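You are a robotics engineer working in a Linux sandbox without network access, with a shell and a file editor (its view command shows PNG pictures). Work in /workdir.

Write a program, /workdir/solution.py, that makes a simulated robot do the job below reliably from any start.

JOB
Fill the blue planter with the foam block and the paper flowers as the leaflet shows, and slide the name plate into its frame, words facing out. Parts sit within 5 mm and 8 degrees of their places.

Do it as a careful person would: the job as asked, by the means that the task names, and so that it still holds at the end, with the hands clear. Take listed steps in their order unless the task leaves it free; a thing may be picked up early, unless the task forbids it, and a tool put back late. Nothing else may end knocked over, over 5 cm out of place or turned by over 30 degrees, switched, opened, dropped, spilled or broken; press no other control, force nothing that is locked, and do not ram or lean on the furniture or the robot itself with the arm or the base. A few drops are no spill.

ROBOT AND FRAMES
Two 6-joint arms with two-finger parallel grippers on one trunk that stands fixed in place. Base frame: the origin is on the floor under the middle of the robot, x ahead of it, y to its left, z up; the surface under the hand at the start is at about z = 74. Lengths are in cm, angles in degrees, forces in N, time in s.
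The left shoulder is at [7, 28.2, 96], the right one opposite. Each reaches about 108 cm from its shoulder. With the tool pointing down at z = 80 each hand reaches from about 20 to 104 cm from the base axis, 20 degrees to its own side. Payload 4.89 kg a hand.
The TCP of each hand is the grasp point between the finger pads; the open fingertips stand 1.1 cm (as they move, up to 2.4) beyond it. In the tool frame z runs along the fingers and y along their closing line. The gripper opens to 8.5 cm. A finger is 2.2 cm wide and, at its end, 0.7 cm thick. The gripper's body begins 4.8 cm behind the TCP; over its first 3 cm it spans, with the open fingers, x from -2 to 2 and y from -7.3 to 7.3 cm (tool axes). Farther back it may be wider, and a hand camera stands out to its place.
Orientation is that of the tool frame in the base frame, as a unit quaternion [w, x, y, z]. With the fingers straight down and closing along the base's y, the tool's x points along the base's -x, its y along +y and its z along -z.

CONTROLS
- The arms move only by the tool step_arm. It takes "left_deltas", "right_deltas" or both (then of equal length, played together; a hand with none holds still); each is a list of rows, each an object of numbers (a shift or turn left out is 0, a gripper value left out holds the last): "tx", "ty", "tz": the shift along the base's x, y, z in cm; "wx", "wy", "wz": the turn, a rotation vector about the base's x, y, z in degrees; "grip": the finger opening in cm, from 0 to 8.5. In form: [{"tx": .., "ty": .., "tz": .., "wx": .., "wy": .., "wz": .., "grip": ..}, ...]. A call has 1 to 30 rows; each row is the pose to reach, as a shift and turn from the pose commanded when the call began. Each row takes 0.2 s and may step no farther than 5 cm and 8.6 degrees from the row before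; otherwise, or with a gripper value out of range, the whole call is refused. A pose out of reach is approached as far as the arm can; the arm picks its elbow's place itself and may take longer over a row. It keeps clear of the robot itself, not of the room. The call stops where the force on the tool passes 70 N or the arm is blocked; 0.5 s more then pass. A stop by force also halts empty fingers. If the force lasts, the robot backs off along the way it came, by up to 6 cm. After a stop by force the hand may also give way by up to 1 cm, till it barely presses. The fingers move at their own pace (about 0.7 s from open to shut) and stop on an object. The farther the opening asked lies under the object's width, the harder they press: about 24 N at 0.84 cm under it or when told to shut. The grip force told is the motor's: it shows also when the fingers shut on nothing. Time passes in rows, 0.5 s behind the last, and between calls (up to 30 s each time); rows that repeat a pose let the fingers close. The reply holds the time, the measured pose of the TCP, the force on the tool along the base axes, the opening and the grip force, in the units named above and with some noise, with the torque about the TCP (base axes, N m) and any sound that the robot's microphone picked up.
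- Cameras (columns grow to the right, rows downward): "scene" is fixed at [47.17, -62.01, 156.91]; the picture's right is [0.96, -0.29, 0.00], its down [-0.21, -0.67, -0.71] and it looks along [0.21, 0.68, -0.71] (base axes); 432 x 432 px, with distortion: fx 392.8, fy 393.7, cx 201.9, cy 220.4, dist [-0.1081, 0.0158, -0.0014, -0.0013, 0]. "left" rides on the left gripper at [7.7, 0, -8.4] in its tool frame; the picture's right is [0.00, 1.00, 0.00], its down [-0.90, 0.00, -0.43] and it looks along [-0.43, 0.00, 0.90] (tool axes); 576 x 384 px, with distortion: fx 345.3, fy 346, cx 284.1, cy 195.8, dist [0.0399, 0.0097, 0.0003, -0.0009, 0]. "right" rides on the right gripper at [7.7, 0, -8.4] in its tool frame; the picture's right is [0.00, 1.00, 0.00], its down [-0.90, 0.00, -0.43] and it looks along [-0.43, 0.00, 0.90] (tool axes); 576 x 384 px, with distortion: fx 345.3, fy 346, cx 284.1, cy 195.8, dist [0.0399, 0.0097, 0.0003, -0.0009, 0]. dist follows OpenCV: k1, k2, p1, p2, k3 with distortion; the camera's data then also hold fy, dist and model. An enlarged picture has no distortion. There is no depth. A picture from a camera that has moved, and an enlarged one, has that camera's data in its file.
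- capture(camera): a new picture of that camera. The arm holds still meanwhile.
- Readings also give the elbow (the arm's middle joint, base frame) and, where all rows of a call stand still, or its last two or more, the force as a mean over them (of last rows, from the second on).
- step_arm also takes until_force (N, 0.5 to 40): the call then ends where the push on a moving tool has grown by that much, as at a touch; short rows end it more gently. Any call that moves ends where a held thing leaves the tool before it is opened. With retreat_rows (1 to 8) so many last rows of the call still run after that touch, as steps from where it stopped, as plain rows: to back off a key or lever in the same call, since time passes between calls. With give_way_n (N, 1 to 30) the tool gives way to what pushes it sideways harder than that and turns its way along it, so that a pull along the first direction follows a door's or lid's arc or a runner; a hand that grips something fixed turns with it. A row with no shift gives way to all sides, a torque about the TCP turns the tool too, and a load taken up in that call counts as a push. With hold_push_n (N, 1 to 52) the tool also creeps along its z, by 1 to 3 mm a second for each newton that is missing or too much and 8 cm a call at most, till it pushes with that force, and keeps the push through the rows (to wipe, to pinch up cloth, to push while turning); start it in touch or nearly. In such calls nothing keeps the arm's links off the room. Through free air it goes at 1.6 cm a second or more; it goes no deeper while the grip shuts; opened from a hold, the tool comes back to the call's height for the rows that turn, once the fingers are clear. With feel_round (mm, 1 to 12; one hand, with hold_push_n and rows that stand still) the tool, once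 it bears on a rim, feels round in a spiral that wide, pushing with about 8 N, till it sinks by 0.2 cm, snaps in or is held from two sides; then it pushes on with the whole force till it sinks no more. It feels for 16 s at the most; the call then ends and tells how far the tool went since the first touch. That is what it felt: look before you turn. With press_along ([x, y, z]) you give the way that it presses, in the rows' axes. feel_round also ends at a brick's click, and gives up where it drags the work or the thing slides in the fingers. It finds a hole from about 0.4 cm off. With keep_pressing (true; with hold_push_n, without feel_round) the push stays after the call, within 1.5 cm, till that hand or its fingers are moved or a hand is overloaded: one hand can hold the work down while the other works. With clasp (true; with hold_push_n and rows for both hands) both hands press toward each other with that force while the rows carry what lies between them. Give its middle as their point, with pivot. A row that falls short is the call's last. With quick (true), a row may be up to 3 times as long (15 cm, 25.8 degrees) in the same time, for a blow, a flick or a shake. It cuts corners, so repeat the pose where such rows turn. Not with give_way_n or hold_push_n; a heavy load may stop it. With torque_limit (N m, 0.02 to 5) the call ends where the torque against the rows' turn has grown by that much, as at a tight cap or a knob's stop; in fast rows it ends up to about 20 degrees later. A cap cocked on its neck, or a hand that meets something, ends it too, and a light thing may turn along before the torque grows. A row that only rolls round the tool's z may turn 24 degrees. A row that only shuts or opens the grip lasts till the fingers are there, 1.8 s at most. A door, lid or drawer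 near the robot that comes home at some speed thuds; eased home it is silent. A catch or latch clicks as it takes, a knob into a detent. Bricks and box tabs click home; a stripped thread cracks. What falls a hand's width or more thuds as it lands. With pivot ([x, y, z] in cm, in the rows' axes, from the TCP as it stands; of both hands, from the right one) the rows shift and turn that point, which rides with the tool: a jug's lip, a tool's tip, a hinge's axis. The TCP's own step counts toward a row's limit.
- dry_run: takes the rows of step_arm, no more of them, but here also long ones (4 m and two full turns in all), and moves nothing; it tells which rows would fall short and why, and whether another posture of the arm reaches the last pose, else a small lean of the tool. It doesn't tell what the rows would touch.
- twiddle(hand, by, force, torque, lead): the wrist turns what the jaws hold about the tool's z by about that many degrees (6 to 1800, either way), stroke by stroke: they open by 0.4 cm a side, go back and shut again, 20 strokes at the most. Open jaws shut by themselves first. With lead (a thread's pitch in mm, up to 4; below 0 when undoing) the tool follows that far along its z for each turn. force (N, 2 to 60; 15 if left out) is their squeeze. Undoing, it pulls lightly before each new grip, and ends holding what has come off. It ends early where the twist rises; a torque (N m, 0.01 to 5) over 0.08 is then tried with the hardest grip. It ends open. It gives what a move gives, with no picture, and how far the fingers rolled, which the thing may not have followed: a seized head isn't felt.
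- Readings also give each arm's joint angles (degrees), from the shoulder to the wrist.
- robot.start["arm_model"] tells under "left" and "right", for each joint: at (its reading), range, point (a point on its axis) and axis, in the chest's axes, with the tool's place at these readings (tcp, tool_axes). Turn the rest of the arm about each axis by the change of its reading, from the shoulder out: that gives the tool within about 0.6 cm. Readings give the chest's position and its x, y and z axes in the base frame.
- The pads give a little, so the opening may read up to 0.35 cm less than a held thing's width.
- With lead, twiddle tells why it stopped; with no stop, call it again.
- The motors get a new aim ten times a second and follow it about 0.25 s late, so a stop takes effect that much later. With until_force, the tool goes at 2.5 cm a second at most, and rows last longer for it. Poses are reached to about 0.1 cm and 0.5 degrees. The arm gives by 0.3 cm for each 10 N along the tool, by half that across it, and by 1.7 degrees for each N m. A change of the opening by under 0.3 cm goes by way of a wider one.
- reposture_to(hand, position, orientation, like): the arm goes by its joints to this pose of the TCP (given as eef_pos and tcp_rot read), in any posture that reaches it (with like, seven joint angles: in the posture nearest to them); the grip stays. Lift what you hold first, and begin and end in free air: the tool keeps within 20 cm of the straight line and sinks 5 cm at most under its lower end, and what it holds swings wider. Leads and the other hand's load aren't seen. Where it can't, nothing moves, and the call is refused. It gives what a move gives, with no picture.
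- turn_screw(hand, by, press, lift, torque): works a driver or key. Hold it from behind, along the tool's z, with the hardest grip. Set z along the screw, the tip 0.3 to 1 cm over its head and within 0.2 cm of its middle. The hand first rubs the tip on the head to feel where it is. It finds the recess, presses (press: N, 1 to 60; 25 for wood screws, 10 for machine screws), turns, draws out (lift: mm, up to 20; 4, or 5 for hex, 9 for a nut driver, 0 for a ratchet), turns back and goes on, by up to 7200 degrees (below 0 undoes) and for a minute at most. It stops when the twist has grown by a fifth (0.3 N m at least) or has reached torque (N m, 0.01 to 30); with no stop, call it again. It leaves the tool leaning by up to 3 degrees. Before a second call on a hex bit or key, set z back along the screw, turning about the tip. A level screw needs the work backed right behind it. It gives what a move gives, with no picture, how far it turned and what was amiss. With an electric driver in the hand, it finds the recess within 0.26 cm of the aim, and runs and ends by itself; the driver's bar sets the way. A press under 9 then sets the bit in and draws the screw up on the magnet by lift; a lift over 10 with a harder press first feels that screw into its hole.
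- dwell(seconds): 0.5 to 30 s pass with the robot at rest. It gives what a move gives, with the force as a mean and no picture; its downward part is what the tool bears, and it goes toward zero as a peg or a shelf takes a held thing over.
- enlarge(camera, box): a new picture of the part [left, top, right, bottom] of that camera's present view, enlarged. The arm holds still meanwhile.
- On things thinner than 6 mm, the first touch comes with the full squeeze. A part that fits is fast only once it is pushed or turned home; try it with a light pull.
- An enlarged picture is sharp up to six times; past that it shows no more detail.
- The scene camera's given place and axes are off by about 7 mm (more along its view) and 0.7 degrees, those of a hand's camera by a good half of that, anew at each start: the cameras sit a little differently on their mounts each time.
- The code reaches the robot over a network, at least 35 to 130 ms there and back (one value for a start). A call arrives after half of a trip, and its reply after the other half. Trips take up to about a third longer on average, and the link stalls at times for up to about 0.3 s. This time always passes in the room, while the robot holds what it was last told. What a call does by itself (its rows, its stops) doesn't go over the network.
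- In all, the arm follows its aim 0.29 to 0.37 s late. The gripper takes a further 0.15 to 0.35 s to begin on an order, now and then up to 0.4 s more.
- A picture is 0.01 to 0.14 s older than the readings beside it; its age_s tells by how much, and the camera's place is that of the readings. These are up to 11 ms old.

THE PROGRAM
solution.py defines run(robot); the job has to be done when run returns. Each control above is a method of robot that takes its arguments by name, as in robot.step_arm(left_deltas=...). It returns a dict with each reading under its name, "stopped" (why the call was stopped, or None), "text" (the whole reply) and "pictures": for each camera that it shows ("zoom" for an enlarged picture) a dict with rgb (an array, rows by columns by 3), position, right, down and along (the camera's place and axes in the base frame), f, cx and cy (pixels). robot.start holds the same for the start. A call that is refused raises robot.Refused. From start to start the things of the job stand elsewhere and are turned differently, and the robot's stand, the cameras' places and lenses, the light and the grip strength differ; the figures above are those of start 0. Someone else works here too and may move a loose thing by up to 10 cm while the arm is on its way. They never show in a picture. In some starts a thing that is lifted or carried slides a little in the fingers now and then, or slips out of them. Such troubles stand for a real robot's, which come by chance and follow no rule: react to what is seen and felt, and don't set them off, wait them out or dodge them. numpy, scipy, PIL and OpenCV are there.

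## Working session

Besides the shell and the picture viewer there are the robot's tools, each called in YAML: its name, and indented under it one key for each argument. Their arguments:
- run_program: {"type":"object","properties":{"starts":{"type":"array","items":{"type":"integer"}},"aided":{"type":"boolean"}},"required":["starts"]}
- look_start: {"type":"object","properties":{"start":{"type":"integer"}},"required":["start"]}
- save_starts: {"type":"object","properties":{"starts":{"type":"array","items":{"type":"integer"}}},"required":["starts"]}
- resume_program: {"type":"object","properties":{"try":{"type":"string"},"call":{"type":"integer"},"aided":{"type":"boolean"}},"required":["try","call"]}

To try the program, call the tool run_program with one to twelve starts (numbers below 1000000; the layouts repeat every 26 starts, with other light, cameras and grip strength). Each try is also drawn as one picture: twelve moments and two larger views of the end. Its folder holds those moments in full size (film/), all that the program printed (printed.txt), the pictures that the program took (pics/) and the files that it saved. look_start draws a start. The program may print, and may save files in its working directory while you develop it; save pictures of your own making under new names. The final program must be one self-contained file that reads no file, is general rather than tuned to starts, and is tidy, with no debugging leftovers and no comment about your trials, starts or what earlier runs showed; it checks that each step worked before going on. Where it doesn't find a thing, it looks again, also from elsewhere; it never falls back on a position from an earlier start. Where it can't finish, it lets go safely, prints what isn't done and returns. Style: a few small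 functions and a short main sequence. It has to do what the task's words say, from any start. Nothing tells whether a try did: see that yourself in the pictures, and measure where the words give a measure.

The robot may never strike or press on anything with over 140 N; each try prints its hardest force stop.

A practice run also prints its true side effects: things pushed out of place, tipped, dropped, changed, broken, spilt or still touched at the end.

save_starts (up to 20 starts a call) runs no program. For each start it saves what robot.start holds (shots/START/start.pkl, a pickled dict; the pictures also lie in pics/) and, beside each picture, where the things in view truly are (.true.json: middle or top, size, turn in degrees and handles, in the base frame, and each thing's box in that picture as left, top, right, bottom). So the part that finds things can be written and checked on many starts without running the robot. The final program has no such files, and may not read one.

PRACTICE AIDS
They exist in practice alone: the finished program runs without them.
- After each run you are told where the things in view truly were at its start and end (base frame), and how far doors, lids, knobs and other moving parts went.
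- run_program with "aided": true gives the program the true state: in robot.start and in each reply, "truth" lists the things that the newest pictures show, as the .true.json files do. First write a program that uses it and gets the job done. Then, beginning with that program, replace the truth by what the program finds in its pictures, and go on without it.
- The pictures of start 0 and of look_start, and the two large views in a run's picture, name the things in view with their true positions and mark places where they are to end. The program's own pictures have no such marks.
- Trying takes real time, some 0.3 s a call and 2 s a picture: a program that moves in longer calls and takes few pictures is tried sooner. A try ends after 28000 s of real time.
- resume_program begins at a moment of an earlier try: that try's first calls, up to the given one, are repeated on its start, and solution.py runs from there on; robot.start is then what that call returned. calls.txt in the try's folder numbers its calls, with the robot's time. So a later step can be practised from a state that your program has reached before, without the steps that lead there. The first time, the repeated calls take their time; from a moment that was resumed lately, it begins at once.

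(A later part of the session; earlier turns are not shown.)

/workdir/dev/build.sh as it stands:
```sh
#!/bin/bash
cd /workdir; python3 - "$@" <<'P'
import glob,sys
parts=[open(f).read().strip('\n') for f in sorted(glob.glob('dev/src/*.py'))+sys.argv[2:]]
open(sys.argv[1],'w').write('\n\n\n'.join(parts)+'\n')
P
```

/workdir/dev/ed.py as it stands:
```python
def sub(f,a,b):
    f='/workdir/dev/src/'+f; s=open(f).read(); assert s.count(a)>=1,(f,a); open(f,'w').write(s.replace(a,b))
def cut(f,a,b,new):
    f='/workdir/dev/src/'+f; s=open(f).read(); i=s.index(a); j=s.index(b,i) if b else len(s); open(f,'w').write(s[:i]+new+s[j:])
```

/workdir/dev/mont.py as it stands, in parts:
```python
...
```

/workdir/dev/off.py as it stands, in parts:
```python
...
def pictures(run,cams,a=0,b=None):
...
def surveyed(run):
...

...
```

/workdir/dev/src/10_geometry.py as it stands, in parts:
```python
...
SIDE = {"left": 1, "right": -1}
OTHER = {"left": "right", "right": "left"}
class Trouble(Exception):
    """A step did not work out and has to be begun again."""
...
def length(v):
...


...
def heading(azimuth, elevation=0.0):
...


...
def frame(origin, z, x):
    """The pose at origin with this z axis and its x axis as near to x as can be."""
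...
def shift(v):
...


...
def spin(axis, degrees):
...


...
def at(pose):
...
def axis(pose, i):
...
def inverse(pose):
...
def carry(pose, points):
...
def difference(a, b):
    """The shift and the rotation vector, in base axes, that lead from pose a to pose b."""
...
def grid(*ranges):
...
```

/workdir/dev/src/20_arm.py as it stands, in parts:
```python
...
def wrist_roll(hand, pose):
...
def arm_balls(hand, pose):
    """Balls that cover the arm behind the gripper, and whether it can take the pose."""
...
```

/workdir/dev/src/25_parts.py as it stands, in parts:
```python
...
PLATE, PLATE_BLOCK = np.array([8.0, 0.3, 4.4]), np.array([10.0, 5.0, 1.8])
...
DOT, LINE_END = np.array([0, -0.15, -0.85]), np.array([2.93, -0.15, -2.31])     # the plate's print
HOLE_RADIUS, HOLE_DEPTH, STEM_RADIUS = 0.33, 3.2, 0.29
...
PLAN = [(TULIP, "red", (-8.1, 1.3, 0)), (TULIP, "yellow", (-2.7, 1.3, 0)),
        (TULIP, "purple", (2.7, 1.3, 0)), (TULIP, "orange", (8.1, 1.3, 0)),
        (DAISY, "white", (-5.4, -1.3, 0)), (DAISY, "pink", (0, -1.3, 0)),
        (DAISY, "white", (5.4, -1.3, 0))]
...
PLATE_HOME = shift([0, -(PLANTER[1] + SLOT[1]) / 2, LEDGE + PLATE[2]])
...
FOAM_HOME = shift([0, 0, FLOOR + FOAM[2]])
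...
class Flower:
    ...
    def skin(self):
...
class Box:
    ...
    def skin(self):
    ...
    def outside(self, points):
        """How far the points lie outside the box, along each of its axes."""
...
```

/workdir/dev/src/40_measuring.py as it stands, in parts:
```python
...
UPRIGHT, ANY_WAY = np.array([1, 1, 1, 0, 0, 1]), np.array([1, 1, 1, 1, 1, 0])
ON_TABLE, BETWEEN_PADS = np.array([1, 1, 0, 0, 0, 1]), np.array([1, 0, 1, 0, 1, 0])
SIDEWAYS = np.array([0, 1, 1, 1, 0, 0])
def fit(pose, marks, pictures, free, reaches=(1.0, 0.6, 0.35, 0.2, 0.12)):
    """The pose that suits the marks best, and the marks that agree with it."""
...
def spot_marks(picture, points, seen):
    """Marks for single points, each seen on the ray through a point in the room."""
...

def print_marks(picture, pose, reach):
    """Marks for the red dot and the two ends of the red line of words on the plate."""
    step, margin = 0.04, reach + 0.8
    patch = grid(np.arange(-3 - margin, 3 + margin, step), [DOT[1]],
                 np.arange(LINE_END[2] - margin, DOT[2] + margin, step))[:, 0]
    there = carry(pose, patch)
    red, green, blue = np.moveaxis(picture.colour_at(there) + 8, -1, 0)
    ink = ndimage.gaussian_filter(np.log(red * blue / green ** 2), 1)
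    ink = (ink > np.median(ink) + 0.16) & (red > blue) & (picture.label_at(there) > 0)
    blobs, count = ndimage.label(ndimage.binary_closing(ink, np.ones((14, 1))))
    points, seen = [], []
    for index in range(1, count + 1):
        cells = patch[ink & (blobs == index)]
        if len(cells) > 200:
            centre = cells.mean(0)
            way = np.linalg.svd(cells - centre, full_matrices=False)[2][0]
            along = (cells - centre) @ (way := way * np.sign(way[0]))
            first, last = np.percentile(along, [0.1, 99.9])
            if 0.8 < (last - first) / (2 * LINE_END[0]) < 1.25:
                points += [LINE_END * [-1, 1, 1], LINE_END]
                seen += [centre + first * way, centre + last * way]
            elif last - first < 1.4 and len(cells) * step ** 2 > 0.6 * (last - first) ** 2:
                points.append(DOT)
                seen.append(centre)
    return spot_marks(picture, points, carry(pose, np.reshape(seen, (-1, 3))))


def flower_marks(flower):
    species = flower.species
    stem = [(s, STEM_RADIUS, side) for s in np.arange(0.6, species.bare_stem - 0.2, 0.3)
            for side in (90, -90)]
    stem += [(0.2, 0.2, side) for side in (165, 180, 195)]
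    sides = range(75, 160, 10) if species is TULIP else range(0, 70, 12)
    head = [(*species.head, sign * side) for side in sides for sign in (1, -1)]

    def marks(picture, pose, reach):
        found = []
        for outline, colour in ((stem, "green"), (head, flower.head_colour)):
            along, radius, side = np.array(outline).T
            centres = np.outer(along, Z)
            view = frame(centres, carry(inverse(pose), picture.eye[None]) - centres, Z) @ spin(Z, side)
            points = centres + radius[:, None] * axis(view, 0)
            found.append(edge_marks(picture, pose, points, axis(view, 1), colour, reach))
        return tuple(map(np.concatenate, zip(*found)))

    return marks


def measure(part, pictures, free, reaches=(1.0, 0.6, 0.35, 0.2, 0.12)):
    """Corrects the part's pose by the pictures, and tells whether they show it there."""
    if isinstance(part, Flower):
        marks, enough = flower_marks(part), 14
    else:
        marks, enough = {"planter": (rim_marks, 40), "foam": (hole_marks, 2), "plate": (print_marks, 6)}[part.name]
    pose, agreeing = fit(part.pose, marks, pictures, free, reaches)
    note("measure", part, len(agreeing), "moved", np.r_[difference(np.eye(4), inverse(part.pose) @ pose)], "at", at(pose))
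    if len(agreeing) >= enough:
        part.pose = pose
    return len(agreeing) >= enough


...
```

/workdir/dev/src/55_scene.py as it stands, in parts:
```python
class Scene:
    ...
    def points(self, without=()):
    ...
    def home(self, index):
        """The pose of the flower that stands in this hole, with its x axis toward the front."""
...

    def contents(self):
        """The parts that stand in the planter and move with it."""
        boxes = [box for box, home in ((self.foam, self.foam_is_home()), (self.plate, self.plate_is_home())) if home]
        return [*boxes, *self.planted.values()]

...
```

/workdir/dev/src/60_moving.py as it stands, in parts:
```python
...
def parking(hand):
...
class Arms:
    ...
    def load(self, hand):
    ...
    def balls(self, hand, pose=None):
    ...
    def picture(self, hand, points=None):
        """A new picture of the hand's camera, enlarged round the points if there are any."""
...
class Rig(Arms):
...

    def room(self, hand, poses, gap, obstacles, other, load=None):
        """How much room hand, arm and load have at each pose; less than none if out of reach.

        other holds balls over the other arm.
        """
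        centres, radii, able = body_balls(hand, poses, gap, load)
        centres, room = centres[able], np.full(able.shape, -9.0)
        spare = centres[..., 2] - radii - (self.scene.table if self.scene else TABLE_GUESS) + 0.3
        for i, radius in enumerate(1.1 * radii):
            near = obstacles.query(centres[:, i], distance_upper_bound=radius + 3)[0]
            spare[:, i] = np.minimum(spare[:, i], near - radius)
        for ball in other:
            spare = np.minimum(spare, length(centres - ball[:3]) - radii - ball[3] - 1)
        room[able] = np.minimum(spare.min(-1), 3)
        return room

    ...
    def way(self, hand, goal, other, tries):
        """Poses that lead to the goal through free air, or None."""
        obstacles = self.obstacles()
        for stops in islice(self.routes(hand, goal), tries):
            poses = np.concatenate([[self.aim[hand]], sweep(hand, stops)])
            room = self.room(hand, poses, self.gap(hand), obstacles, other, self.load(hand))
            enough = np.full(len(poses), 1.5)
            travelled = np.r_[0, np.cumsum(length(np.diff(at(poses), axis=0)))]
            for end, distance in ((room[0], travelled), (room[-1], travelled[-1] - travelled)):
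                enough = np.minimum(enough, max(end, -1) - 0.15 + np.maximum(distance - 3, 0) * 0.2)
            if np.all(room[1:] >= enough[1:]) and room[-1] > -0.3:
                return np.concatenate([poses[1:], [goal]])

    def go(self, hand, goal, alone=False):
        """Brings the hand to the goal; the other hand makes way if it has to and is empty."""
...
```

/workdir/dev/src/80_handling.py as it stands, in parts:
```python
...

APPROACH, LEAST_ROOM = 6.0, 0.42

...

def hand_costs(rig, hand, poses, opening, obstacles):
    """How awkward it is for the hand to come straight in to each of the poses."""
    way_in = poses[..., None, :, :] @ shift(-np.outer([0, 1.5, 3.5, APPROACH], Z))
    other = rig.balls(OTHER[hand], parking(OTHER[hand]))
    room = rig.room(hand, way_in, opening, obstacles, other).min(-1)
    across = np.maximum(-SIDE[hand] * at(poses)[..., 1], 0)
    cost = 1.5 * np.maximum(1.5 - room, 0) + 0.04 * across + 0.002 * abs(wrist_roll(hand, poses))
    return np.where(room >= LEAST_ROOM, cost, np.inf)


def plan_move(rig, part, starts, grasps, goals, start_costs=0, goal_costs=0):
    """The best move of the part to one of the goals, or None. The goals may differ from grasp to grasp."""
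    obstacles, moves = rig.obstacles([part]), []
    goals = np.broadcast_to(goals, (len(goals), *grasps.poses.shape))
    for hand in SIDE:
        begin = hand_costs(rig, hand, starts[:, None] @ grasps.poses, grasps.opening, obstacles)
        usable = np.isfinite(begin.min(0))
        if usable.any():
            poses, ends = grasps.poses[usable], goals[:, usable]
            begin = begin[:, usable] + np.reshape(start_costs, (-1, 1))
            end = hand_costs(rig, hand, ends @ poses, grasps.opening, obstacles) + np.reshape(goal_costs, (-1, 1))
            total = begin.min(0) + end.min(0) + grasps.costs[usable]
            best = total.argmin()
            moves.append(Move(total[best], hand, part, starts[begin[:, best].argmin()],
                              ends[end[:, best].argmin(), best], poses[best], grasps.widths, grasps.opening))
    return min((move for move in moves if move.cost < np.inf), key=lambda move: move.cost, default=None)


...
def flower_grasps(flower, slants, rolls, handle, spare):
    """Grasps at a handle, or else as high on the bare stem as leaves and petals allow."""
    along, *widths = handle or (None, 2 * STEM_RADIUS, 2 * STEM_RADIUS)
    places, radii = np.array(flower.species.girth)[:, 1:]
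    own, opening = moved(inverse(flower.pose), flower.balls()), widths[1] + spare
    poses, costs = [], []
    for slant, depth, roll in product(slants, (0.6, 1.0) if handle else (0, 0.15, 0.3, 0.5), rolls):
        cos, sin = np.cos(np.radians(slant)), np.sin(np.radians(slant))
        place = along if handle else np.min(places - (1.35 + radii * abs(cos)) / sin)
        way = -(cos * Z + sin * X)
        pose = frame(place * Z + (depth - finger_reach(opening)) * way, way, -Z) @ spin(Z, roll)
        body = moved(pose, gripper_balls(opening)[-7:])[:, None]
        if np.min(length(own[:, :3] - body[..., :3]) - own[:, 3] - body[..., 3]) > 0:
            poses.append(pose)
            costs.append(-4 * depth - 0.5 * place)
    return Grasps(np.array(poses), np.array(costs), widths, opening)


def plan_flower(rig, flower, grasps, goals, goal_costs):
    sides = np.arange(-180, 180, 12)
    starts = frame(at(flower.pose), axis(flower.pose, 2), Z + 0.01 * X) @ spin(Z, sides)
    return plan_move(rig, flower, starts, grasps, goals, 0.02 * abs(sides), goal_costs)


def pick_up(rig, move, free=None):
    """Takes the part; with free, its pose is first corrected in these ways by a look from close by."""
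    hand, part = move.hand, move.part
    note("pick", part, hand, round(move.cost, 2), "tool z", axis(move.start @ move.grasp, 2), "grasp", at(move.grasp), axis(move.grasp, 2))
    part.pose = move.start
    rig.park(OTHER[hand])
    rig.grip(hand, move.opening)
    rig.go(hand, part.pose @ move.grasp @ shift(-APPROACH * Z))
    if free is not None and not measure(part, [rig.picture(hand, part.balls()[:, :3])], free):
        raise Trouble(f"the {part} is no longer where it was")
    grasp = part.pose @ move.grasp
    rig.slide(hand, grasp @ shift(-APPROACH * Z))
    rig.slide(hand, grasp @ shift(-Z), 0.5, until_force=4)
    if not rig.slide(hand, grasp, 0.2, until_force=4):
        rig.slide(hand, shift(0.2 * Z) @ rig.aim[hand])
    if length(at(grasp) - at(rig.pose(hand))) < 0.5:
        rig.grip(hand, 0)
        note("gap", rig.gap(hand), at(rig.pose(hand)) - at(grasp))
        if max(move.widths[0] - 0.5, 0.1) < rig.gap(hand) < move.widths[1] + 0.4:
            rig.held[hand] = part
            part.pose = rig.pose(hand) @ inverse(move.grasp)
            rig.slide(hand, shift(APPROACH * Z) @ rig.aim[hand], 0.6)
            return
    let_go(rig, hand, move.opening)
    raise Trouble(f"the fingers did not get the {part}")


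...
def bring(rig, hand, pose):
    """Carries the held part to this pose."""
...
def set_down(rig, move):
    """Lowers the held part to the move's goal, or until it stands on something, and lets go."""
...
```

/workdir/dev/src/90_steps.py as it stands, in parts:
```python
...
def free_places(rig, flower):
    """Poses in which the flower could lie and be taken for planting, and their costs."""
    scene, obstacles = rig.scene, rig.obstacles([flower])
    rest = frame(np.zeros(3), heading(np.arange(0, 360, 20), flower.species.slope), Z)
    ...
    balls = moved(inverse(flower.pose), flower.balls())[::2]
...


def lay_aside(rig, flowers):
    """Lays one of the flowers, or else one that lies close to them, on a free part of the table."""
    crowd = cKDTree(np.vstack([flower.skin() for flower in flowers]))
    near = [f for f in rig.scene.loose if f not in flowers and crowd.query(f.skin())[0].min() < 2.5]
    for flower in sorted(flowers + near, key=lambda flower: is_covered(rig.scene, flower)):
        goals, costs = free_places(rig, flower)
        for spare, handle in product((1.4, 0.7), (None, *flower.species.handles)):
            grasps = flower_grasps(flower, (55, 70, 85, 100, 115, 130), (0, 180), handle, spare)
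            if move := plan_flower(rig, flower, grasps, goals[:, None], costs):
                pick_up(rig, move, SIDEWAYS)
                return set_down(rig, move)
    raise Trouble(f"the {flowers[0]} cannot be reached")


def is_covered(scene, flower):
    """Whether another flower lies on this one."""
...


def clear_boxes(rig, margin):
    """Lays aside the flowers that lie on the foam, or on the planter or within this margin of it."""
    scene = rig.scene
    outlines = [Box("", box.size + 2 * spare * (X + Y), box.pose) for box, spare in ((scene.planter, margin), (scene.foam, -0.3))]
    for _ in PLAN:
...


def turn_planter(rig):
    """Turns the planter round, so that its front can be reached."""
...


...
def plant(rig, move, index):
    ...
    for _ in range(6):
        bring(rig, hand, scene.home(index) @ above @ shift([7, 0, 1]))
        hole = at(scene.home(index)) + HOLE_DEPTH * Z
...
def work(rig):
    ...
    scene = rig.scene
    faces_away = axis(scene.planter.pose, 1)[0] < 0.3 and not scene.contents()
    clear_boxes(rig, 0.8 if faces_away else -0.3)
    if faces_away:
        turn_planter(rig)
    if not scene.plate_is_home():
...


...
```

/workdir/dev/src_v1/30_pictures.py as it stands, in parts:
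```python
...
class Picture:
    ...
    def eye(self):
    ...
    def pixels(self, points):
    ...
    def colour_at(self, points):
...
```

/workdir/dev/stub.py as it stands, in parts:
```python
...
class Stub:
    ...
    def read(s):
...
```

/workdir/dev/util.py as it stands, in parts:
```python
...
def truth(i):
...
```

```bash
cd /workdir && python3 - <<'E'
exec(open('/workdir/dev/ed.py').read())
sub('60_moving.py',"def room(self, hand, poses, gap, obstacles, other, load=None):","def room(self, hand, poses, gap, obstacles, other, load=None, slack=0):")
sub('60_moving.py',"        other holds balls over the other arm.\n","        other holds balls over the other arm; with slack, the obstacles count as so much smaller.\n")
sub('60_moving.py',"near - radius)","near - radius + slack)")
sub('60_moving.py',"max(end, -1) - 0.15 + np.maximum(distance - 3, 0) * 0.2)","np.clip(end, -1, 0.6 * abs(end)) - 0.1 + np.maximum(distance - 3, 0) * 0.15)")
sub('80_handling.py',"APPROACH, LEAST_ROOM = 6.0, 0.42","APPROACH, LEAST_ROOM = 8.0, 0.42\nANY_SLANT = (55, 70, 85, 100, 115, 130)")
cut('80_handling.py','def hand_costs','def plan_move','''def hand_costs(rig, hand, poses, opening, obstacles, slack=0):
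    """How awkward it is for the hand to come straight in to each of the poses."""
    other = rig.balls(OTHER[hand], parking(OTHER[hand]))
    room = np.where(arm_balls(hand, shift(APPROACH * Z) @ poses)[1], 3.0, -9.0)
    for back in (0, 1.5, 3.5, APPROACH):
        fit_so_far = room >= LEAST_ROOM
        more = rig.room(hand, poses[fit_so_far] @ shift(-back * Z), opening, obstacles, other, slack=slack)
        room[fit_so_far] = np.minimum(room[fit_so_far], more)
    across = np.maximum(-SIDE[hand] * at(poses)[..., 1], 0)
    cost = 1.5 * np.maximum(1.5 - room, 0) + 0.04 * across + 0.002 * abs(wrist_roll(hand, poses))
    return np.where(room >= LEAST_ROOM, cost, np.inf)


''')
sub('80_handling.py',"start_costs=0, goal_costs=0):","start_costs=0, goal_costs=0, slack=0):")
sub('80_handling.py',"grasps.opening, obstacles)\n        usable","grasps.opening, obstacles, slack)\n        usable")
sub('80_handling.py',"(0.6, 1.0) if handle","(0.3, 0.6, 1.0) if handle")
cut('80_handling.py','def plan_flower','def pick_up','''def spun(flower):
    """Poses that look the same as the flower's, and how far their x axes are turned from the top."""
    sides = np.arange(-180, 180, 10)
    return frame(at(flower.pose), axis(flower.pose, 2), Z + 0.01 * X) @ spin(Z, sides), abs(sides)


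def plan_flower(rig, flower, grasps, goals, goal_costs, slack=0):
    starts, sides = spun(flower)
    return plan_move(rig, flower, starts, grasps, goals, 0.02 * sides, goal_costs, slack)


''')
sub('55_scene.py','''    def contents(self):''','''    def faces_away(self):
        return axis(self.planter.pose, 1)[0] < 0.3 and not self.contents()

    def bouquet(self):
        """Points over the planter as it will be when it is full."""
        pose = self.planter.pose @ spin(Z, 180 * self.faces_away())
        flowers = [Flower(species, colour, pose @ FOAM_HOME @ shift(hole - HOLE_DEPTH * Z)) for species, colour, hole in PLAN]
        return np.vstack([part.skin() for part in (self.planter, Box("plate", PLATE, pose @ PLATE_HOME), *flowers)])

    def contents(self):''')
sub('90_steps.py',"scene, obstacles = rig.scene, rig.obstacles([flower])","scene = rig.scene\n    obstacles = cKDTree(np.vstack([scene.points([flower]), scene.bouquet()]))")
cut('90_steps.py','def lay_aside','def is_covered','''def lay_aside(rig, flowers):
    """Lays one of the flowers, or else one that lies close to them, on a free part of the table."""
    crowd = cKDTree(np.vstack([flower.skin() for flower in flowers]))
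    near = [f for f in rig.scene.loose if f not in flowers and crowd.query(f.skin())[0].min() < 2.5]
    for slack, flower in product((0, 0.7), sorted(flowers + near, key=lambda f: is_covered(rig.scene, f))):
        goals, costs = free_places(rig, flower)
        for spare, handle in product((1.4, 0.7), (None, *flower.species.handles)):
            grasps = flower_grasps(flower, ANY_SLANT, (0, 180), handle, spare)
            if move := plan_flower(rig, flower, grasps, goals[:, None], costs, slack):
                pick_up(rig, move, SIDEWAYS)
                return set_down(rig, move)
    raise Trouble(f"the {flowers[0]} cannot be reached")


''')
cut('90_steps.py','def clear_boxes','def turn_planter','''def is_in_the_way(rig, flower):
    """Whether the flower lies on a box, or will be out of reach once the planter is full."""
    scene = rig.scene
    for box, margin in ((scene.planter, 0.8 if scene.faces_away() else -0.3), (scene.foam, -0.3)):
        outline = Box(box.name, box.size + 2 * margin * (X + Y), box.pose)
        if length(outline.outside(flower.skin())[:, :2]).min() == 0:
            return True
    obstacles = cKDTree(np.vstack([scene.clutter, scene.bouquet()]))
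    grasps = flower_grasps(flower, ANY_SLANT, (0, 180), None, 0.7)
    poses = spun(flower)[0][:, None] @ grasps.poses
    return all(hand_costs(rig, hand, poses, grasps.opening, obstacles).min() == np.inf for hand in SIDE)


def make_room(rig):
    for _ in PLAN:
        flowers = [flower for flower in rig.scene.loose if is_in_the_way(rig, flower)]
        if not flowers:
            return
        lay_aside(rig, flowers)


''')
sub('90_steps.py','''    faces_away = axis(scene.planter.pose, 1)[0] < 0.3 and not scene.contents()
    clear_boxes(rig, 0.8 if faces_away else -0.3)
    if faces_away:
''','''    make_room(rig)
    if scene.faces_away():
''')
sub('90_steps.py',"bring(rig, hand, scene.home(index) @ above @ shift([7, 0, 1]))","rig.go(hand, shift(Z) @ scene.home(index) @ end @ move.grasp @ shift(-APPROACH * Z))")
E
cat > dev/stubs.sh <<'E'
cd /workdir; (timeout 550 python3 dev/stub.py $1 > tmp/o1.txt 2>&1 & timeout 550 python3 dev/stub.py $2 > tmp/o2.txt 2>&1; wait); cat tmp/o1.txt tmp/o2.txt | grep -v "foam z" | awk '/^==/{printf "%s ",$2; next} /^   [a-z]/{printf "%s%s/%s/%s ", substr($1,1,2),substr($2,1,1),substr($3,1,1),$NF; next}/^calls/{print; next}{printf "%s ",$0}' | cut -c1-300
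E
bash dev/stubs.sh "0 n15 n21 n22 n25 1 2 5" "6 9 10 12 13 14 17 19"
```

```text
0 yet/l/4.8 plr/1/-1.2 fol/1/-1.6 yet/r/4.4 put/l/4.5 ort/l/4.5 ret/l/4.6 whd/r/2.7 pid/r/3.2 whd/r/3.2 undone [] calls 172 rows 2235 cpu 10
n15 yet/l/15.5 plr/2/-1.2 for/1/-1.6 yet/l/4.3 put/r/4.5 ort/r/4.6 ret/l/4.6 whd/l/3.2 pid/r/3.2 whd/r/3.2 undone [] calls 176 rows 2307 cpu 10
n21 yet/r/4.8 TROUBLE the red tulip cannot be reached ['<module>', 'work', 'make_room', 'lay_aside'] calls 14 rows 157 cpu 7
n22 ort/l/4.9 pll/0/-2.8 pll/2/-1.2 fol/1/-1.6 ret/l/4.5 yet/l/4.4 put/l/4.5 ort/l/4.3 whd/r/2.5 pid/r/2.7 whd/r/3.6 whd/l/2.7 undone [] calls 197 rows 2581 cpu 10
n25 yet/r/4.8 pid/r/5.6 TROUBLE there is no free way for the right arm ['<module>', 'work', 'make_room', 'lay_aside', 'set_down', 'bring', 'go'] calls 22 rows 245 cpu 4
1 ret/r/4.8 yet/l/4.8 plr/1/-1.2 for/1/-1.6 ret/r/4.4 yet/r/4.4 put/r/15.6 put/r/4.4 ort/l/4.5 whd/l/3.2 whd/r/3.2 pid/r/3.6 pid/l/2.2 undone [] calls 214 rows 2736 cpu 17
2 ret/l/4.8 plr/0/-2.8 plr/1/-1.2 for/1/-1.6 ret/l/4.3 yet/r/4.5 ort/l/4.6 put/l/4.8 put/l/4.4 whd/r/3.2 pid/r/3.2 whd/r/2.7 undone [] calls 191 rows 2499 cpu 11
5 plr/3/-2.8 plr/1/-1.2 for/2/-1.6 ret/l/4.4 yet/r/4.6 put/l/4.6 ort/r/4.6 whd/r/3.2 pid/r/3.2 whd/r/3.2 undone [] calls 165 rows 2166 cpu 7
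6 ort/r/15.6 plr/0/-2.8 plr/1/-1.2 for/1/-1.6 ret/l/4.6 yet/l/4.6 put/r/4.6 ort/r/4.4 whd/r/3.2 pid/r/3.2 whd/r/3.2 undone [] calls 182 rows 2413 cpu 10
9 ort/l/4.8 put/r/10.0 plr/0/-2.8 plr/1/-1.2 for/1/-1.6 ret/l/4.5 yet/l/4.4 put/r/4.3 ort/r/4.3 whd/r/3.2 pid/r/3.2 whd/r/3.2 undone [] calls 192 rows 2535 cpu 13
10 yet/l/4.8 plr/1/-1.2 fol/1/-1.6 ret/l/4.4 yet/l/4.4 ort/l/4.6 put/l/4.8 put/l/4.4 whd/r/2.7 pid/r/3.2 whd/l/3.3 undone [] calls 179 rows 2334 cpu 11
12 plr/1/-1.2 for/1/-1.6 ret/r/4.6 yet/r/4.2 ort/l/4.8 ort/r/4.2 put/l/4.8 put/r/4.3 whd/r/2.7 whd/r/2.9 pid/r/3.3 pid/r/2.2 undone [] calls 200 rows 2569 cpu 10
13 ret/l/4.8 plr/1/-1.2 for/1/-1.6 ret/r/4.4 yet/r/4.5 ort/l/4.6 put/l/4.7 put/r/4.3 whd/r/2.7 pid/r/3.2 whd/r/3.2 undone [] calls 182 rows 2476 cpu 11
14 yet/l/15.8 ret/r/4.6 plr/1/-1.2 for/1/-1.6 ret/r/4.3 yet/r/4.3 put/r/4.5 ort/l/4.6 whd/r/2.7 pid/r/2.7 whd/r/3.3 whd/r/3.2 undone [] calls 192 rows 2506 cpu 15
17 ret/r/4.8 plr/1/-1.2 for/1/-1.6 ret/r/4.4 yet/l/4.5 put/l/4.6 ort/l/15.6 ort/r/4.4 whd/l/3.3 whd/r/3.2 pid/r/3.6 pid/r/3.2 undone [] calls 197 rows 2485 cpu 13
19 yet/r/4.7 ret/l/4.8 plr/0/-2.8 plr/1/-1.2 for/1/-1.6 ret/l/4.3 yet/r/4.3 put/l/4.6 ort/r/4.4 whd/r/3.2 pid/l/3.2 TROUBLE a white daisy is not to be seen ['<module>', 'work', 'plant_all'] calls 190 rows 2362 cpu 10
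```

```bash
cd /workdir && dev/build.sh solution.py dev/rec.py && python3 -c "import solution"
```

```text
(no output)
```

run_program:
  starts: [0,5,7]

```text
start 0: the program ran to its end; ended at 256 s after 83 calls; force stops 0; side effects: planter plate is still touched; picture: runs/012_start0/film.png
truly, at the start (base frame, cm): blue planter middle [73.4, 3.5, 76.3], turned -90.0 degrees; dry foam block middle [63.9, 8.3, 76.6], turned -80.0 degrees; red crepe tulip middle [80.5, 35.8, 75.2], turned 11.0 degrees; yellow crepe tulip middle [84.9, 13.1, 75.2], turned -157.0 degrees; purple crepe tulip middle [86.7, 22.8, 75.2], turned -166.0 degrees; orange crepe tulip middle [54.2, 20.6, 75.2], turned -33.0 degrees; white crepe daisy middle [80.3, -32.9, 75.2], turned -125.0 degrees; pink crepe daisy middle [60.0, -27.0, 75.2], turned 25.0 degrees; white crepe daisy middle [85.5, -24.7, 75.2], turned 73.0 degrees; name plate middle [59.8, -18.5, 76.9], turned -90.0 degrees; slotted block middle [59.8, -18.5, 74.9], turned -90.0 degrees; stem block middle [74.8, -20.0, 75.7], turned -90.0 degrees; stem block middle [70.8, 27.0, 76.2], turned -90.0 degrees; brass bush middle [64.8, -41.0, 74.9], turned -90.0 degrees; black shafted roller middle [75.8, -40.5, 80.8], turned -90.0 degrees; brass bush middle [64.8, -47.0, 74.9], turned -90.0 degrees
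truly, at the end (base frame, cm): blue planter middle [73.4, 3.5, 76.3], turned -90.0 degrees; dry foam block middle [63.9, 8.3, 76.6], turned -80.0 degrees; yellow crepe tulip middle [56.3, -1.9, 75.2], turned -11.0 degrees; purple crepe tulip middle [86.7, 22.8, 75.2], turned -166.0 degrees; orange crepe tulip middle [54.2, 20.6, 75.2], turned -33.0 degrees; white crepe daisy middle [80.3, -32.9, 75.2], turned -125.0 degrees; pink crepe daisy middle [60.0, -27.0, 75.2], turned 25.0 degrees; white crepe daisy middle [85.5, -24.7, 75.2], turned 73.0 degrees; name plate middle [67.3, 3.5, 84.7], turned -90.0 degrees; stem block middle [70.8, 27.0, 76.2], turned -90.0 degrees; slotted block middle [59.9, -18.5, 74.9], turned -90.0 degrees; stem block middle [74.8, -20.0, 75.7], turned -90.0 degrees; leaflet middle [99.7, 3.5, 87.3], turned -90.0 degrees
the plate is not to be seen in the fingers

start 5: the program ran to its end; ended at 396 s after 123 calls; force stops 0; side effects: planter plate is still touched; picture: runs/012_start5/film.png
truly, at the start (base frame, cm): blue planter middle [74.3, -9.0, 76.3], turned 91.0 degrees; dry foam block middle [64.8, -7.9, 76.6], turned -93.0 degrees; red crepe tulip middle [93.2, 11.7, 76.6], turned 47.0 degrees; yellow crepe tulip middle [86.1, -1.5, 75.2], turned -26.0 degrees; purple crepe tulip middle [92.7, 15.7, 75.2], turned -33.0 degrees; orange crepe tulip middle [66.4, 7.9, 75.2], turned 79.0 degrees; white crepe daisy middle [70.2, -42.6, 75.2], turned 85.0 degrees; pink crepe daisy middle [91.7, -44.5, 75.2], turned 167.0 degrees; white crepe daisy middle [88.2, -17.1, 75.2], turned 84.0 degrees; name plate middle [63.4, -29.3, 76.9], turned -109.0 degrees; slotted block middle [63.4, -29.3,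 74.9], turned -109.0 degrees; brass bush middle [69.8, -51.0, 74.9], turned -90.0 degrees; stem block middle [79.8, -30.0, 75.7], turned -90.0 degrees; black shafted roller middle [80.8, -50.5, 80.8], turned -90.0 degrees; brass bush middle [69.8, -57.0, 74.9], turned -90.0 degrees; silver shafted roller middle [80.8, -57.5, 80.4], turned -90.0 degrees
truly, at the end (base frame, cm): blue planter middle [73.5, -9.0, 76.3], turned -89.0 degrees; dry foam block middle [64.8, -7.9, 76.6], turned -93.0 degrees; red crepe tulip middle [93.2, 11.7, 76.6], turned 47.0 degrees; yellow crepe tulip middle [86.1, -1.5, 75.2], turned -26.0 degrees; purple crepe tulip middle [92.7, 15.7, 75.2], turned -33.0 degrees; orange crepe tulip middle [66.4, 7.9, 75.2], turned 79.0 degrees; white crepe daisy middle [70.2, -42.6, 75.2], turned 85.0 degrees; pink crepe daisy middle [91.7, -44.5, 75.2], turned 167.0 degrees; white crepe daisy middle [88.2, -17.1, 75.2], turned 84.0 degrees; name plate middle [67.2, -8.9, 84.7], turned -89.0 degrees; stem block middle [74.4, 17.3, 76.2], turned -89.0 degrees; slotted block middle [63.4, -29.3, 74.9], turned -109.0 degrees; stem block middle [79.8, -30.0, 75.7], turned -90.0 degrees; leaflet middle [106.7, -14.7, 87.3], turned -96.0 degrees; black shafted roller middle [80.8, -50.5, 80.8], turned -90.0 degrees
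the plate slipped out of the fingers
the plate is not to be seen in the fingers

start 7: the program ran to its end; ended at 245 s after 82 calls; force stops 0; side effects: planter plate is still touched; picture: runs/012_start7/film.png
truly, at the start (base frame, cm): blue planter middle [73.2, -1.4, 76.3], turned -88.0 degrees; dry foam block middle [61.8, 1.2, 76.6], turned -77.0 degrees; red crepe tulip middle [62.2, 17.1, 75.2], turned -141.0 degrees; yellow crepe tulip middle [66.0, 26.9, 75.2], turned -156.0 degrees; purple crepe tulip middle [86.6, 11.4, 75.2], turned 125.0 degrees; orange crepe tulip middle [85.7, -4.4, 75.2], turned 7.0 degrees; white crepe daisy middle [91.5, -20.6, 75.2], turned -149.0 degrees; pink crepe daisy middle [62.3, -32.2, 75.2], turned -60.0 degrees; white crepe daisy middle [97.4, -29.1, 75.2], turned -75.0 degrees; name plate middle [63.1, -19.8, 76.9], turned -111.0 degrees; slotted block middle [63.1, -19.8, 74.9], turned -111.0 degrees; stem block middle [79.8, -25.0, 75.7], turned -90.0 degrees; brass bush middle [69.8, -46.0, 74.9], turned -90.0 degrees; black shafted roller middle [80.8, -45.5, 80.8], turned -90.0 degrees; stem block middle [76.8, 24.2, 76.2], turned -84.0 degrees; brass bush middle [69.8, -52.0, 74.9], turned -90.0 degrees
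truly, at the end (base frame, cm): blue planter middle [73.2, -1.4, 76.3], turned -88.0 degrees; dry foam block middle [61.8, 1.2, 76.6], turned -77.0 degrees; red crepe tulip middle [62.2, 17.1, 75.2], turned -141.0 degrees; yellow crepe tulip middle [66.0, 26.9, 75.2], turned -156.0 degrees; purple crepe tulip middle [86.6, 11.4, 75.2], turned 125.0 degrees; orange crepe tulip middle [61.8, -42.1, 75.2], turned -30.0 degrees; white crepe daisy middle [91.5, -20.6, 75.2], turned -149.0 degrees; pink crepe daisy middle [62.3, -32.2, 75.2], turned -60.0 degrees; white crepe daisy middle [97.4, -29.1, 75.2], turned -75.0 degrees; name plate middle [67.0, -1.6, 84.7], turned -88.0 degrees; slotted block middle [63.0, -19.7, 74.9], turned -111.0 degrees; stem block middle [76.8, 24.2, 76.2], turned -84.0 degrees; stem block middle [79.8, -25.0, 75.7], turned -90.0 degrees; leaflet middle [109.0, 2.7, 87.3], turned -96.0 degrees
the plate is not to be seen in the fingers
```

```bash
cd /workdir; for s in 0 5 7; do echo == $s; cut -c1-220 runs/012_start$s/log.txt; done; ls runs/012_start0/pics | tail -8; python3 dev/mont.py 3 1700 $(ls runs/012_start0/pics/*.png | tail -5) $(ls runs/012_start5/pics/*.png | tail -1)
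```

```text
== 0
[50] calibrated [94, 68] 0.009 [63.9   8.36 79.16]
[50] scene 73.95600915185037 planter [73.77  3.55 78.56] -89.98240382714826 foam [63.9   8.36 79.16] [('red tulip', array([80.55, 35.97, 75.13])), ('yellow tulip', array([84.9 , 13.11, 75.19])), ('purple tulip', array([8
[50] undone ['the name plate', 'the foam block', 'a red tulip', 'a yellow tulip', 'a purple tulip', 'a orange tulip', 'a white daisy', 'a pink daisy', 'a white daisy']
[50] pick yellow tulip left -3.65 tool z [-0.02  0.02 -1.  ] grasp [1.85 0.   4.98] [-1.    0.   -0.09]
[53] measure yellow tulip 29 moved [ 0.   -0.03  0.03 -0.19 -0.   -0.  ] at [88.4   4.91 74.21]
[57] gap 0.6 [-0.03 -0.09  0.02]
[69] measure plate 10 moved [-0.05 -0.18 -0.07  0.    0.    0.14] at [ 59.82 -18.45  78.99]
[69] pick plate right 1.93 tool z [ 0.  0. -1.] grasp [0.   0.   1.08] [ 0.  0. -1.]
[77] gap 0.29 [ 0.14  0.11 -0.07]
[82] measure planter 143 moved [-0.03 -0.01  0.    0.    0.    0.09] at [73.76  3.58 78.56]
[83] measure plate 0 moved [-0.  0.  0. -0. -0. -0.] at [67.25  3.62 86.73]
[83] TROUBLE the plate is not to be seen in the fingers
[83] cpu 22 robot time None
== 5
[49] calibrated [68, 78] 0.011 [64.76 -7.87 79.24]
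[49] scene 74.0417960375746 planter [73.87 -9.   78.64] 91.29595571358617 foam [64.76 -7.87 79.24] [('red tulip', array([93.24, 11.59, 76.67])), ('yellow tulip', array([86.09, -1.44, 75.24])), ('purple tulip', array([92.
[49] undone ['the name plate', 'the foam block', 'a red tulip', 'a yellow tulip', 'a purple tulip', 'a orange tulip', 'a white daisy', 'a pink daisy', 'a white daisy']
[49] pick planter right 3.21 tool z [ 0.  0. -1.] grasp [ 0.    0.   -0.52] [ 0.  0. -1.]
[52] measure planter 88 moved [ 0.03 -0.02  0.    0.    0.    0.04] at [73.89 -8.97 78.64]
[56] gap 6.8 [-0.08  0.03  0.08]
[68] measure plate 10 moved [ 0.28  0.01 -0.11  0.    0.   -1.03] at [ 63.42 -29.27  79.04]
[68] pick plate right 1.8 tool z [ 0.  0. -1.] grasp [0.   0.   1.08] [ 0.  0. -1.]
[74] gap 0.27 [ 0.07 -0.02  0.08]
[75]   robot: stopped in row 8 (right hand): the held thing left the tool; the commanded pose is now the measured one ['stopped in row 8 (right hand): the held thing left the tool; the commanded pose is now the measured 
[75] TROUBLE the plate slipped out of the fingers
[106] scene 74.0417960375746 planter [73.79 -8.97 78.64] -89.09384404762524 foam [64.77 -7.86 79.25] [('red tulip', array([93.25, 11.58, 76.67])), ('yellow tulip', array([86.1 , -1.48, 75.25])), ('purple tulip', array([9
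[106] undone ['the name plate', 'the foam block', 'a red tulip', 'a yellow tulip', 'a purple tulip', 'a orange tulip', 'a white daisy', 'a pink daisy', 'a white daisy']
[111] measure plate 10 moved [ 0.25  0.   -0.11  0.    0.   -1.17] at [ 63.43 -29.24  79.03]
[111] pick plate right 1.8 tool z [ 0.  0. -1.] grasp [0.   0.   1.08] [ 0.  0. -1.]
[117] gap 0.29 [ 0.   -0.05 -0.  ]
[122] measure planter 142 moved [-0.11 -0.04  0.    0.    0.    0.19] at [73.75 -8.85 78.64]
[123] measure plate 0 moved [ 0.  0.  0.  0. -0.  0.] at [67.2  -9.02 86.88]
[123] TROUBLE the plate is not to be seen in the fingers
[123] cpu 29 robot time None
== 7
[49] calibrated [74, 66] 0.011 [61.74  1.12 79.19]
[49] scene 73.99375206962492 planter [73.4  -1.46 78.59] -88.43613333288947 foam [61.74  1.12 79.19] [('red tulip', array([62.26, 16.9 , 75.17])), ('yellow tulip', array([65.99, 26.8 , 75.18])), ('purple tulip', array([8
[49] undone ['the name plate', 'the foam block', 'a red tulip', 'a yellow tulip', 'a purple tulip', 'a orange tulip', 'a white daisy', 'a pink daisy', 'a white daisy']
[49] pick orange tulip right -2.38 tool z [-0.01 -0.01 -1.  ] grasp [1.85 0.   4.98] [-1.    0.   -0.09]
[54] measure orange tulip 34 moved [-0.   -0.02  0.02 -0.41  0.    0.  ] at [84.64  4.41 74.25]
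[58] gap 0.57 [ 0.11 -0.08  0.06]
[70] measure plate 7 moved [ 0.27  0.13 -0.09  0.    0.   -2.46] at [ 63.04 -19.8   79.01]
[70] pick plate right 1.77 tool z [ 0.  0. -1.] grasp [0.   0.   1.08] [ 0.  0. -1.]
[76] gap 0.26 [-0.03  0.01  0.03]
[81] measure planter 149 moved [-0.08 -0.01  0.    0.    0.    0.02] at [73.4  -1.38 78.59]
[82] measure plate 0 moved [ 0.  0.  0.  0. -0. -0.] at [66.97 -1.69 86.83]
[82] TROUBLE the plate is not to be seen in the fingers
[82] cpu 22 robot time None
094_zoom.json
094_zoom.png
109_zoom.json
109_zoom.png
110_right.json
110_right.png
111_zoom.json
111_zoom.png
```

View /workdir/tmp/a.png

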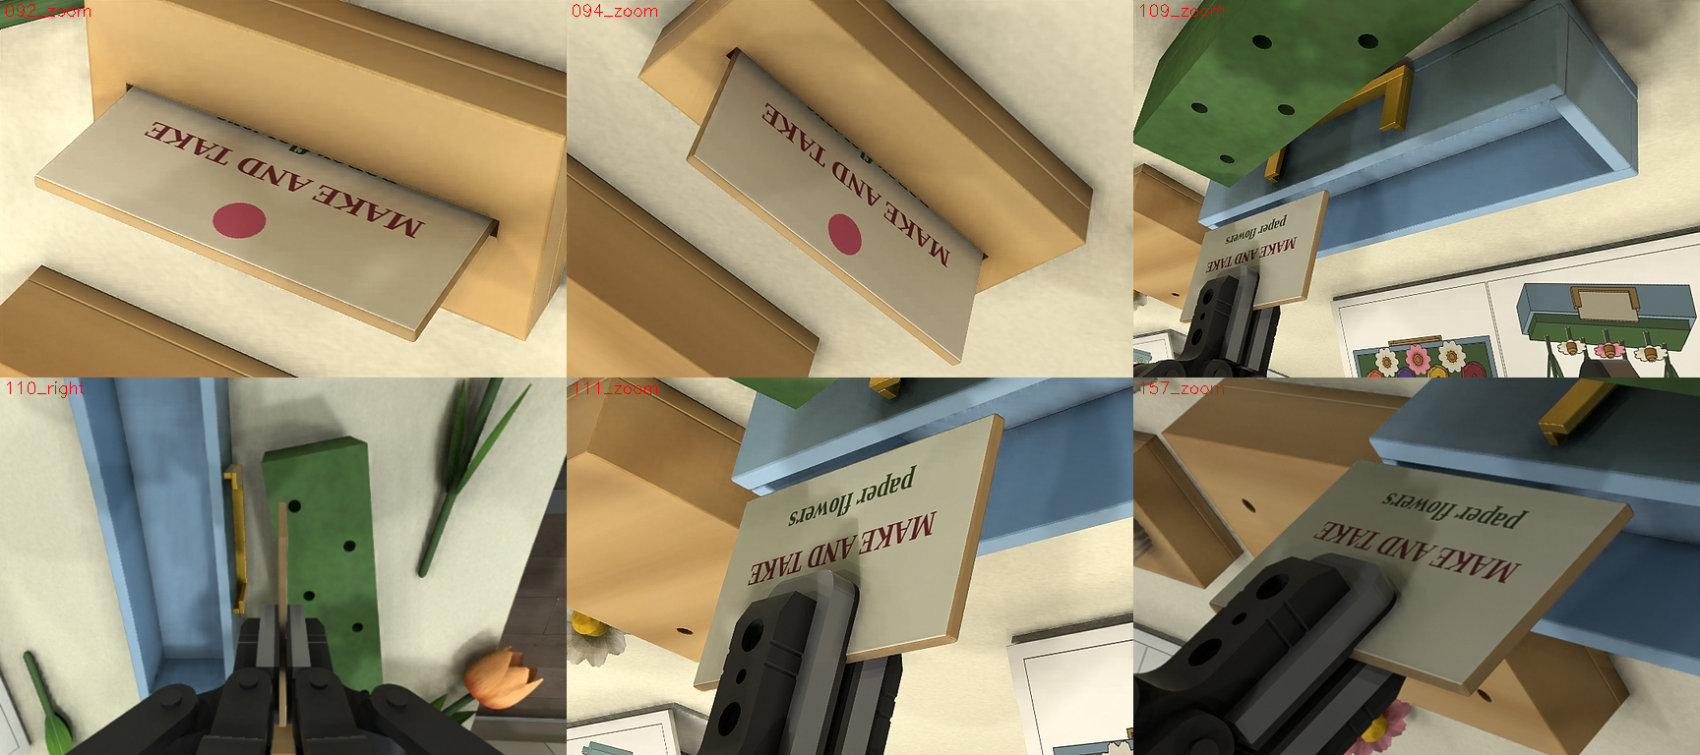

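```bash
cd /workdir && python3 - <<'E'
import pickle
C=pickle.load(open('runs/012_start5/calls.pkl','rb'))
for i in (72,73,74,116,117):
    n,k,r=C[i]; print(i+1,n,len(k.get('right_deltas',[])),k.get('right_deltas',[{}])[-1]); print('   ',[l for l in r['text'].split('\n') if not l.startswith(('left','chest','right_j','right_el','right_tcp'))])
E
cat runs/012_start5/calls.txt | sed -n '96,104p'; ls runs/012_start5 runs/012_start5/film
```

```text
73 step_arm 7 {'tx': 0.0012455810187645966, 'ty': 0.01165465994017012, 'tz': -1.0208957001490688, 'wx': 0.0, 'wy': 0.0, 'wz': 0.0}
    ['time: 246.6', 'right_eef_pos: [63.49, -29.29, 80.2]', 'right_wrist_force: [-0.6, 0.2, 0.0]', 'right_ft_torque: [-0.02, 0.0, -0.03]', 'right_finger_gap: 2.0', 'right_grip_force: 0.1', "right joints allow a turn about the tool's z of: [240.0, -100.0]"]
74 step_arm 2 {'grip': 0.0}
    ['time: 248.2', 'right_eef_pos: [63.49, -29.29, 80.2]', 'right_wrist_force: [-0.1, 0.7, 0.5]', 'right_mean force: [-0.02, 0.22, -0.17]', 'right_ft_torque: [-0.01, -0.01, 0.03]', 'right_finger_gap: 0.27', 'right_grip_force: 21.9', "right joints allow a turn about the tool's z of: [240.0, -100.0]"]
75 step_arm 15 {'tx': 0.0, 'ty': 0.0, 'tz': 8.0, 'wx': 0.0, 'wy': 0.0, 'wz': 0.0}
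    ['time: 250.3', 'right_eef_pos: [63.34, -29.35, 83.32]', 'right_wrist_force: [0.0, -0.3, -0.1]', 'right_ft_torque: [0.02, 0.05, 0.0]', 'right_finger_gap: 0.01', 'right_grip_force: 21.7', "right joints allow a turn about the tool's z of: [240.0, -100.0]", 'stopped in row 8 (right hand): the held thing left the tool; the commanded pose is now the measured one']
117 step_arm 2 {'grip': 0.0}
    ['time: 382.0', 'right_eef_pos: [63.43, -29.29, 80.11]', 'right_wrist_force: [0.0, 0.5, 0.3]', 'right_mean force: [0.21, -0.03, 0.0]', 'right_ft_torque: [0.05, -0.02, 0.0]', 'right_finger_gap: 0.29', 'right_grip_force: 21.8', "right joints allow a turn about the tool's z of: [240.0, -100.0]"]
118 step_arm 15 {'tx': 0.0, 'ty': 0.0, 'tz': 8.0, 'wx': 0.0, 'wy': 0.0, 'wz': 0.0}
    ['time: 385.8', 'right_eef_pos: [63.32, -29.26, 88.11]', 'right_wrist_force: [-0.2, -0.1, 1.0]', 'right_ft_torque: [-0.01, -0.02, 0.02]', 'right_finger_gap: 0.29', 'right_grip_force: 22.2', "right joints allow a turn about the tool's z of: [240.0, -100.0]"]
96 309.6 s capture
97 316.0 s step_arm
98 316.1 s capture
99 321.4 s step_arm
100 326.6 s step_arm
101 326.8 s capture
102 332.6 s step_arm
103 338.2 s step_arm
104 338.4 s capture
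runs/012_start5:
calls.pkl
calls.txt
film
film.png
log.txt
pics
printed.txt
solution.py
start.pkl

runs/012_start5/film:
00_0s.png
01_26s.png
02_42s.png
03_71s.png
04_87s.png
05_119s.png
06_144s.png
07_183s.png
08_222s.png
09_279s.png
10_338s.png
11_396s.png
```

```bash
cd /workdir && python3 - <<'E'
exec(open('/workdir/dev/ed.py').read())
cut('40_measuring.py','def print_marks','def flower_marks','''def print_marks(picture, pose, reach):
    """Marks for the red dot and the two ends of the red line of words on the plate."""
    step, margin = 0.04, reach + 0.8
    patch = grid(np.arange(-3 - margin, 3 + margin, step), [DOT[1]],
                 np.arange(LINE_END[2] - margin, DOT[2] + margin, step))[:, 0]
    red, green, blue = np.log(np.moveaxis(picture.colour_at(carry(pose, patch)) + 8, -1, 0))
    ink = np.ones(red.shape, bool)
    for tint in (red - green, red + blue - 2 * green):
        ink &= ndimage.gaussian_filter(tint, 0.7) > np.percentile(tint[len(tint) // 6:-len(tint) // 6], 40) + 0.17
    solid = ndimage.binary_dilation(ndimage.binary_erosion(ink, iterations=7), iterations=12) & ink
    points, seen = [], []
    blobs, count = ndimage.label(solid)
    for cells in (patch[blobs == index] for index in range(1, count + 1)):
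        size = np.sqrt(len(cells) / np.pi) * step
        if 0.4 < size < 0.62 and length(cells - cells.mean(0)).max() < 1.2 * size:
            points.append(DOT)
            seen.append(cells.mean(0))
    words = letters = patch[ink & ~ndimage.binary_dilation(solid, iterations=3)]
    for width in (1.0, 0.6, 0.4, 0.35):
        if len(words) < 200:
            break
        centre = words.mean(0)
        way = np.linalg.svd(words - centre, full_matrices=False)[2][0]
        way *= np.sign(way[0])
        words = letters[length(np.cross(letters - centre, way)) < width]
    else:
        first, last = np.percentile((words - centre) @ way, [0.2, 99.8])
        if 0.8 < (last - first) / (2 * LINE_END[0]) < 1.25:
            points += [LINE_END * [-1, 1, 1], LINE_END]
            seen += [centre + first * way, centre + last * way]
    if DBG is not None: DBG.append(np.dstack([ink, solid, ink & ~solid]).transpose(1, 0, 2)[::-1].astype('u1') * 255)
    return spot_marks(picture, points, carry(pose, np.reshape(seen, (-1, 3))))


''')
sub('40_measuring.py','"plate": (print_marks, 6)','"plate": (print_marks, 4)')
E
cat > tmp/d5.py <<'E'
exec(open('dev/off.py').read())
DBG=[]; rows=[]
for run,stop in [('012_start0',None),('012_start5',None),('012_start7',None),('011_start21',None),('011_start22',None),('011_start15',None)]:
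    run='runs/'+run
    cams=surveyed(run)[0]
    P=[p for p in pictures(run,cams,45) if p.lens[0,0]>700]
    if '012' in run:
        L=[l for l in open(run+'/log.txt') if 'measure plate' in l]
    st=int(run.split('start')[1]); t=[t for t in truth(st) if t['name']=='name plate'][0]
    T=frame(np.array(t['centre'])+2.2*Z,Z,heading(t['yaw']))
    Q=[p for p in P if 0<p.pixels(at(T))[0]<576 and 0<p.pixels(at(T))[1]<384][:2]
    if Q:
        for p in Q: p.seen[:]=255
        DBG.clear(); pose,m=fit(T@shift([.4,.3,0]),print_marks,Q,UPRIGHT); print(run,len(Q),len(m),np.r_[difference(np.eye(4),inverse(T)@pose)])
        row=[DBG[0],DBG[1],DBG[-1]]
        if '012' in run:
            c={0:([67.25,3.62,86.73],-90),5:([67.2,-9.02,86.88],-89),7:([66.97,-1.69,86.83],-88.4)}[st]; T=frame(c[0],Z,heading(c[1])); DBG.clear()
            pose,m=fit(T,print_marks,P[-1:],BETWEEN_PADS); print('   held',len(m),np.r_[difference(np.eye(4),inverse(T)@pose)]); row+=[DBG[0],DBG[-1]]
        row=[cv2.resize(r,(300,160)) for r in row]; rows.append(np.hstack(row+[row[0]*0]*(5-len(row))))
cv2.imwrite('tmp/a.png',np.vstack(rows))
E
python3 tmp/d5.py
```

```text
runs/012_start0 2 10 [-0.05  0.03 -0.13  0.    0.    0.01]
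   held 3 [ 0.13  0.    0.02  0.    0.96 -0.  ]
runs/012_start5 2 11 [-0.03  0.02 -0.08  0.    0.   -0.08]
   held 3 [ 0.03  0.   -0.13  0.    2.17 -0.  ]
runs/012_start7 2 10 [ 0.03 -0.03 -0.08  0.    0.    0.34]
   held 3 [ 0.05  0.   -0.06  0.    0.99 -0.  ]
runs/011_start21 2 9 [ 0.    0.07 -0.04  0.    0.   -0.16]
runs/011_start22 2 10 [ 0.05  0.03 -0.01  0.    0.   -0.01]
```

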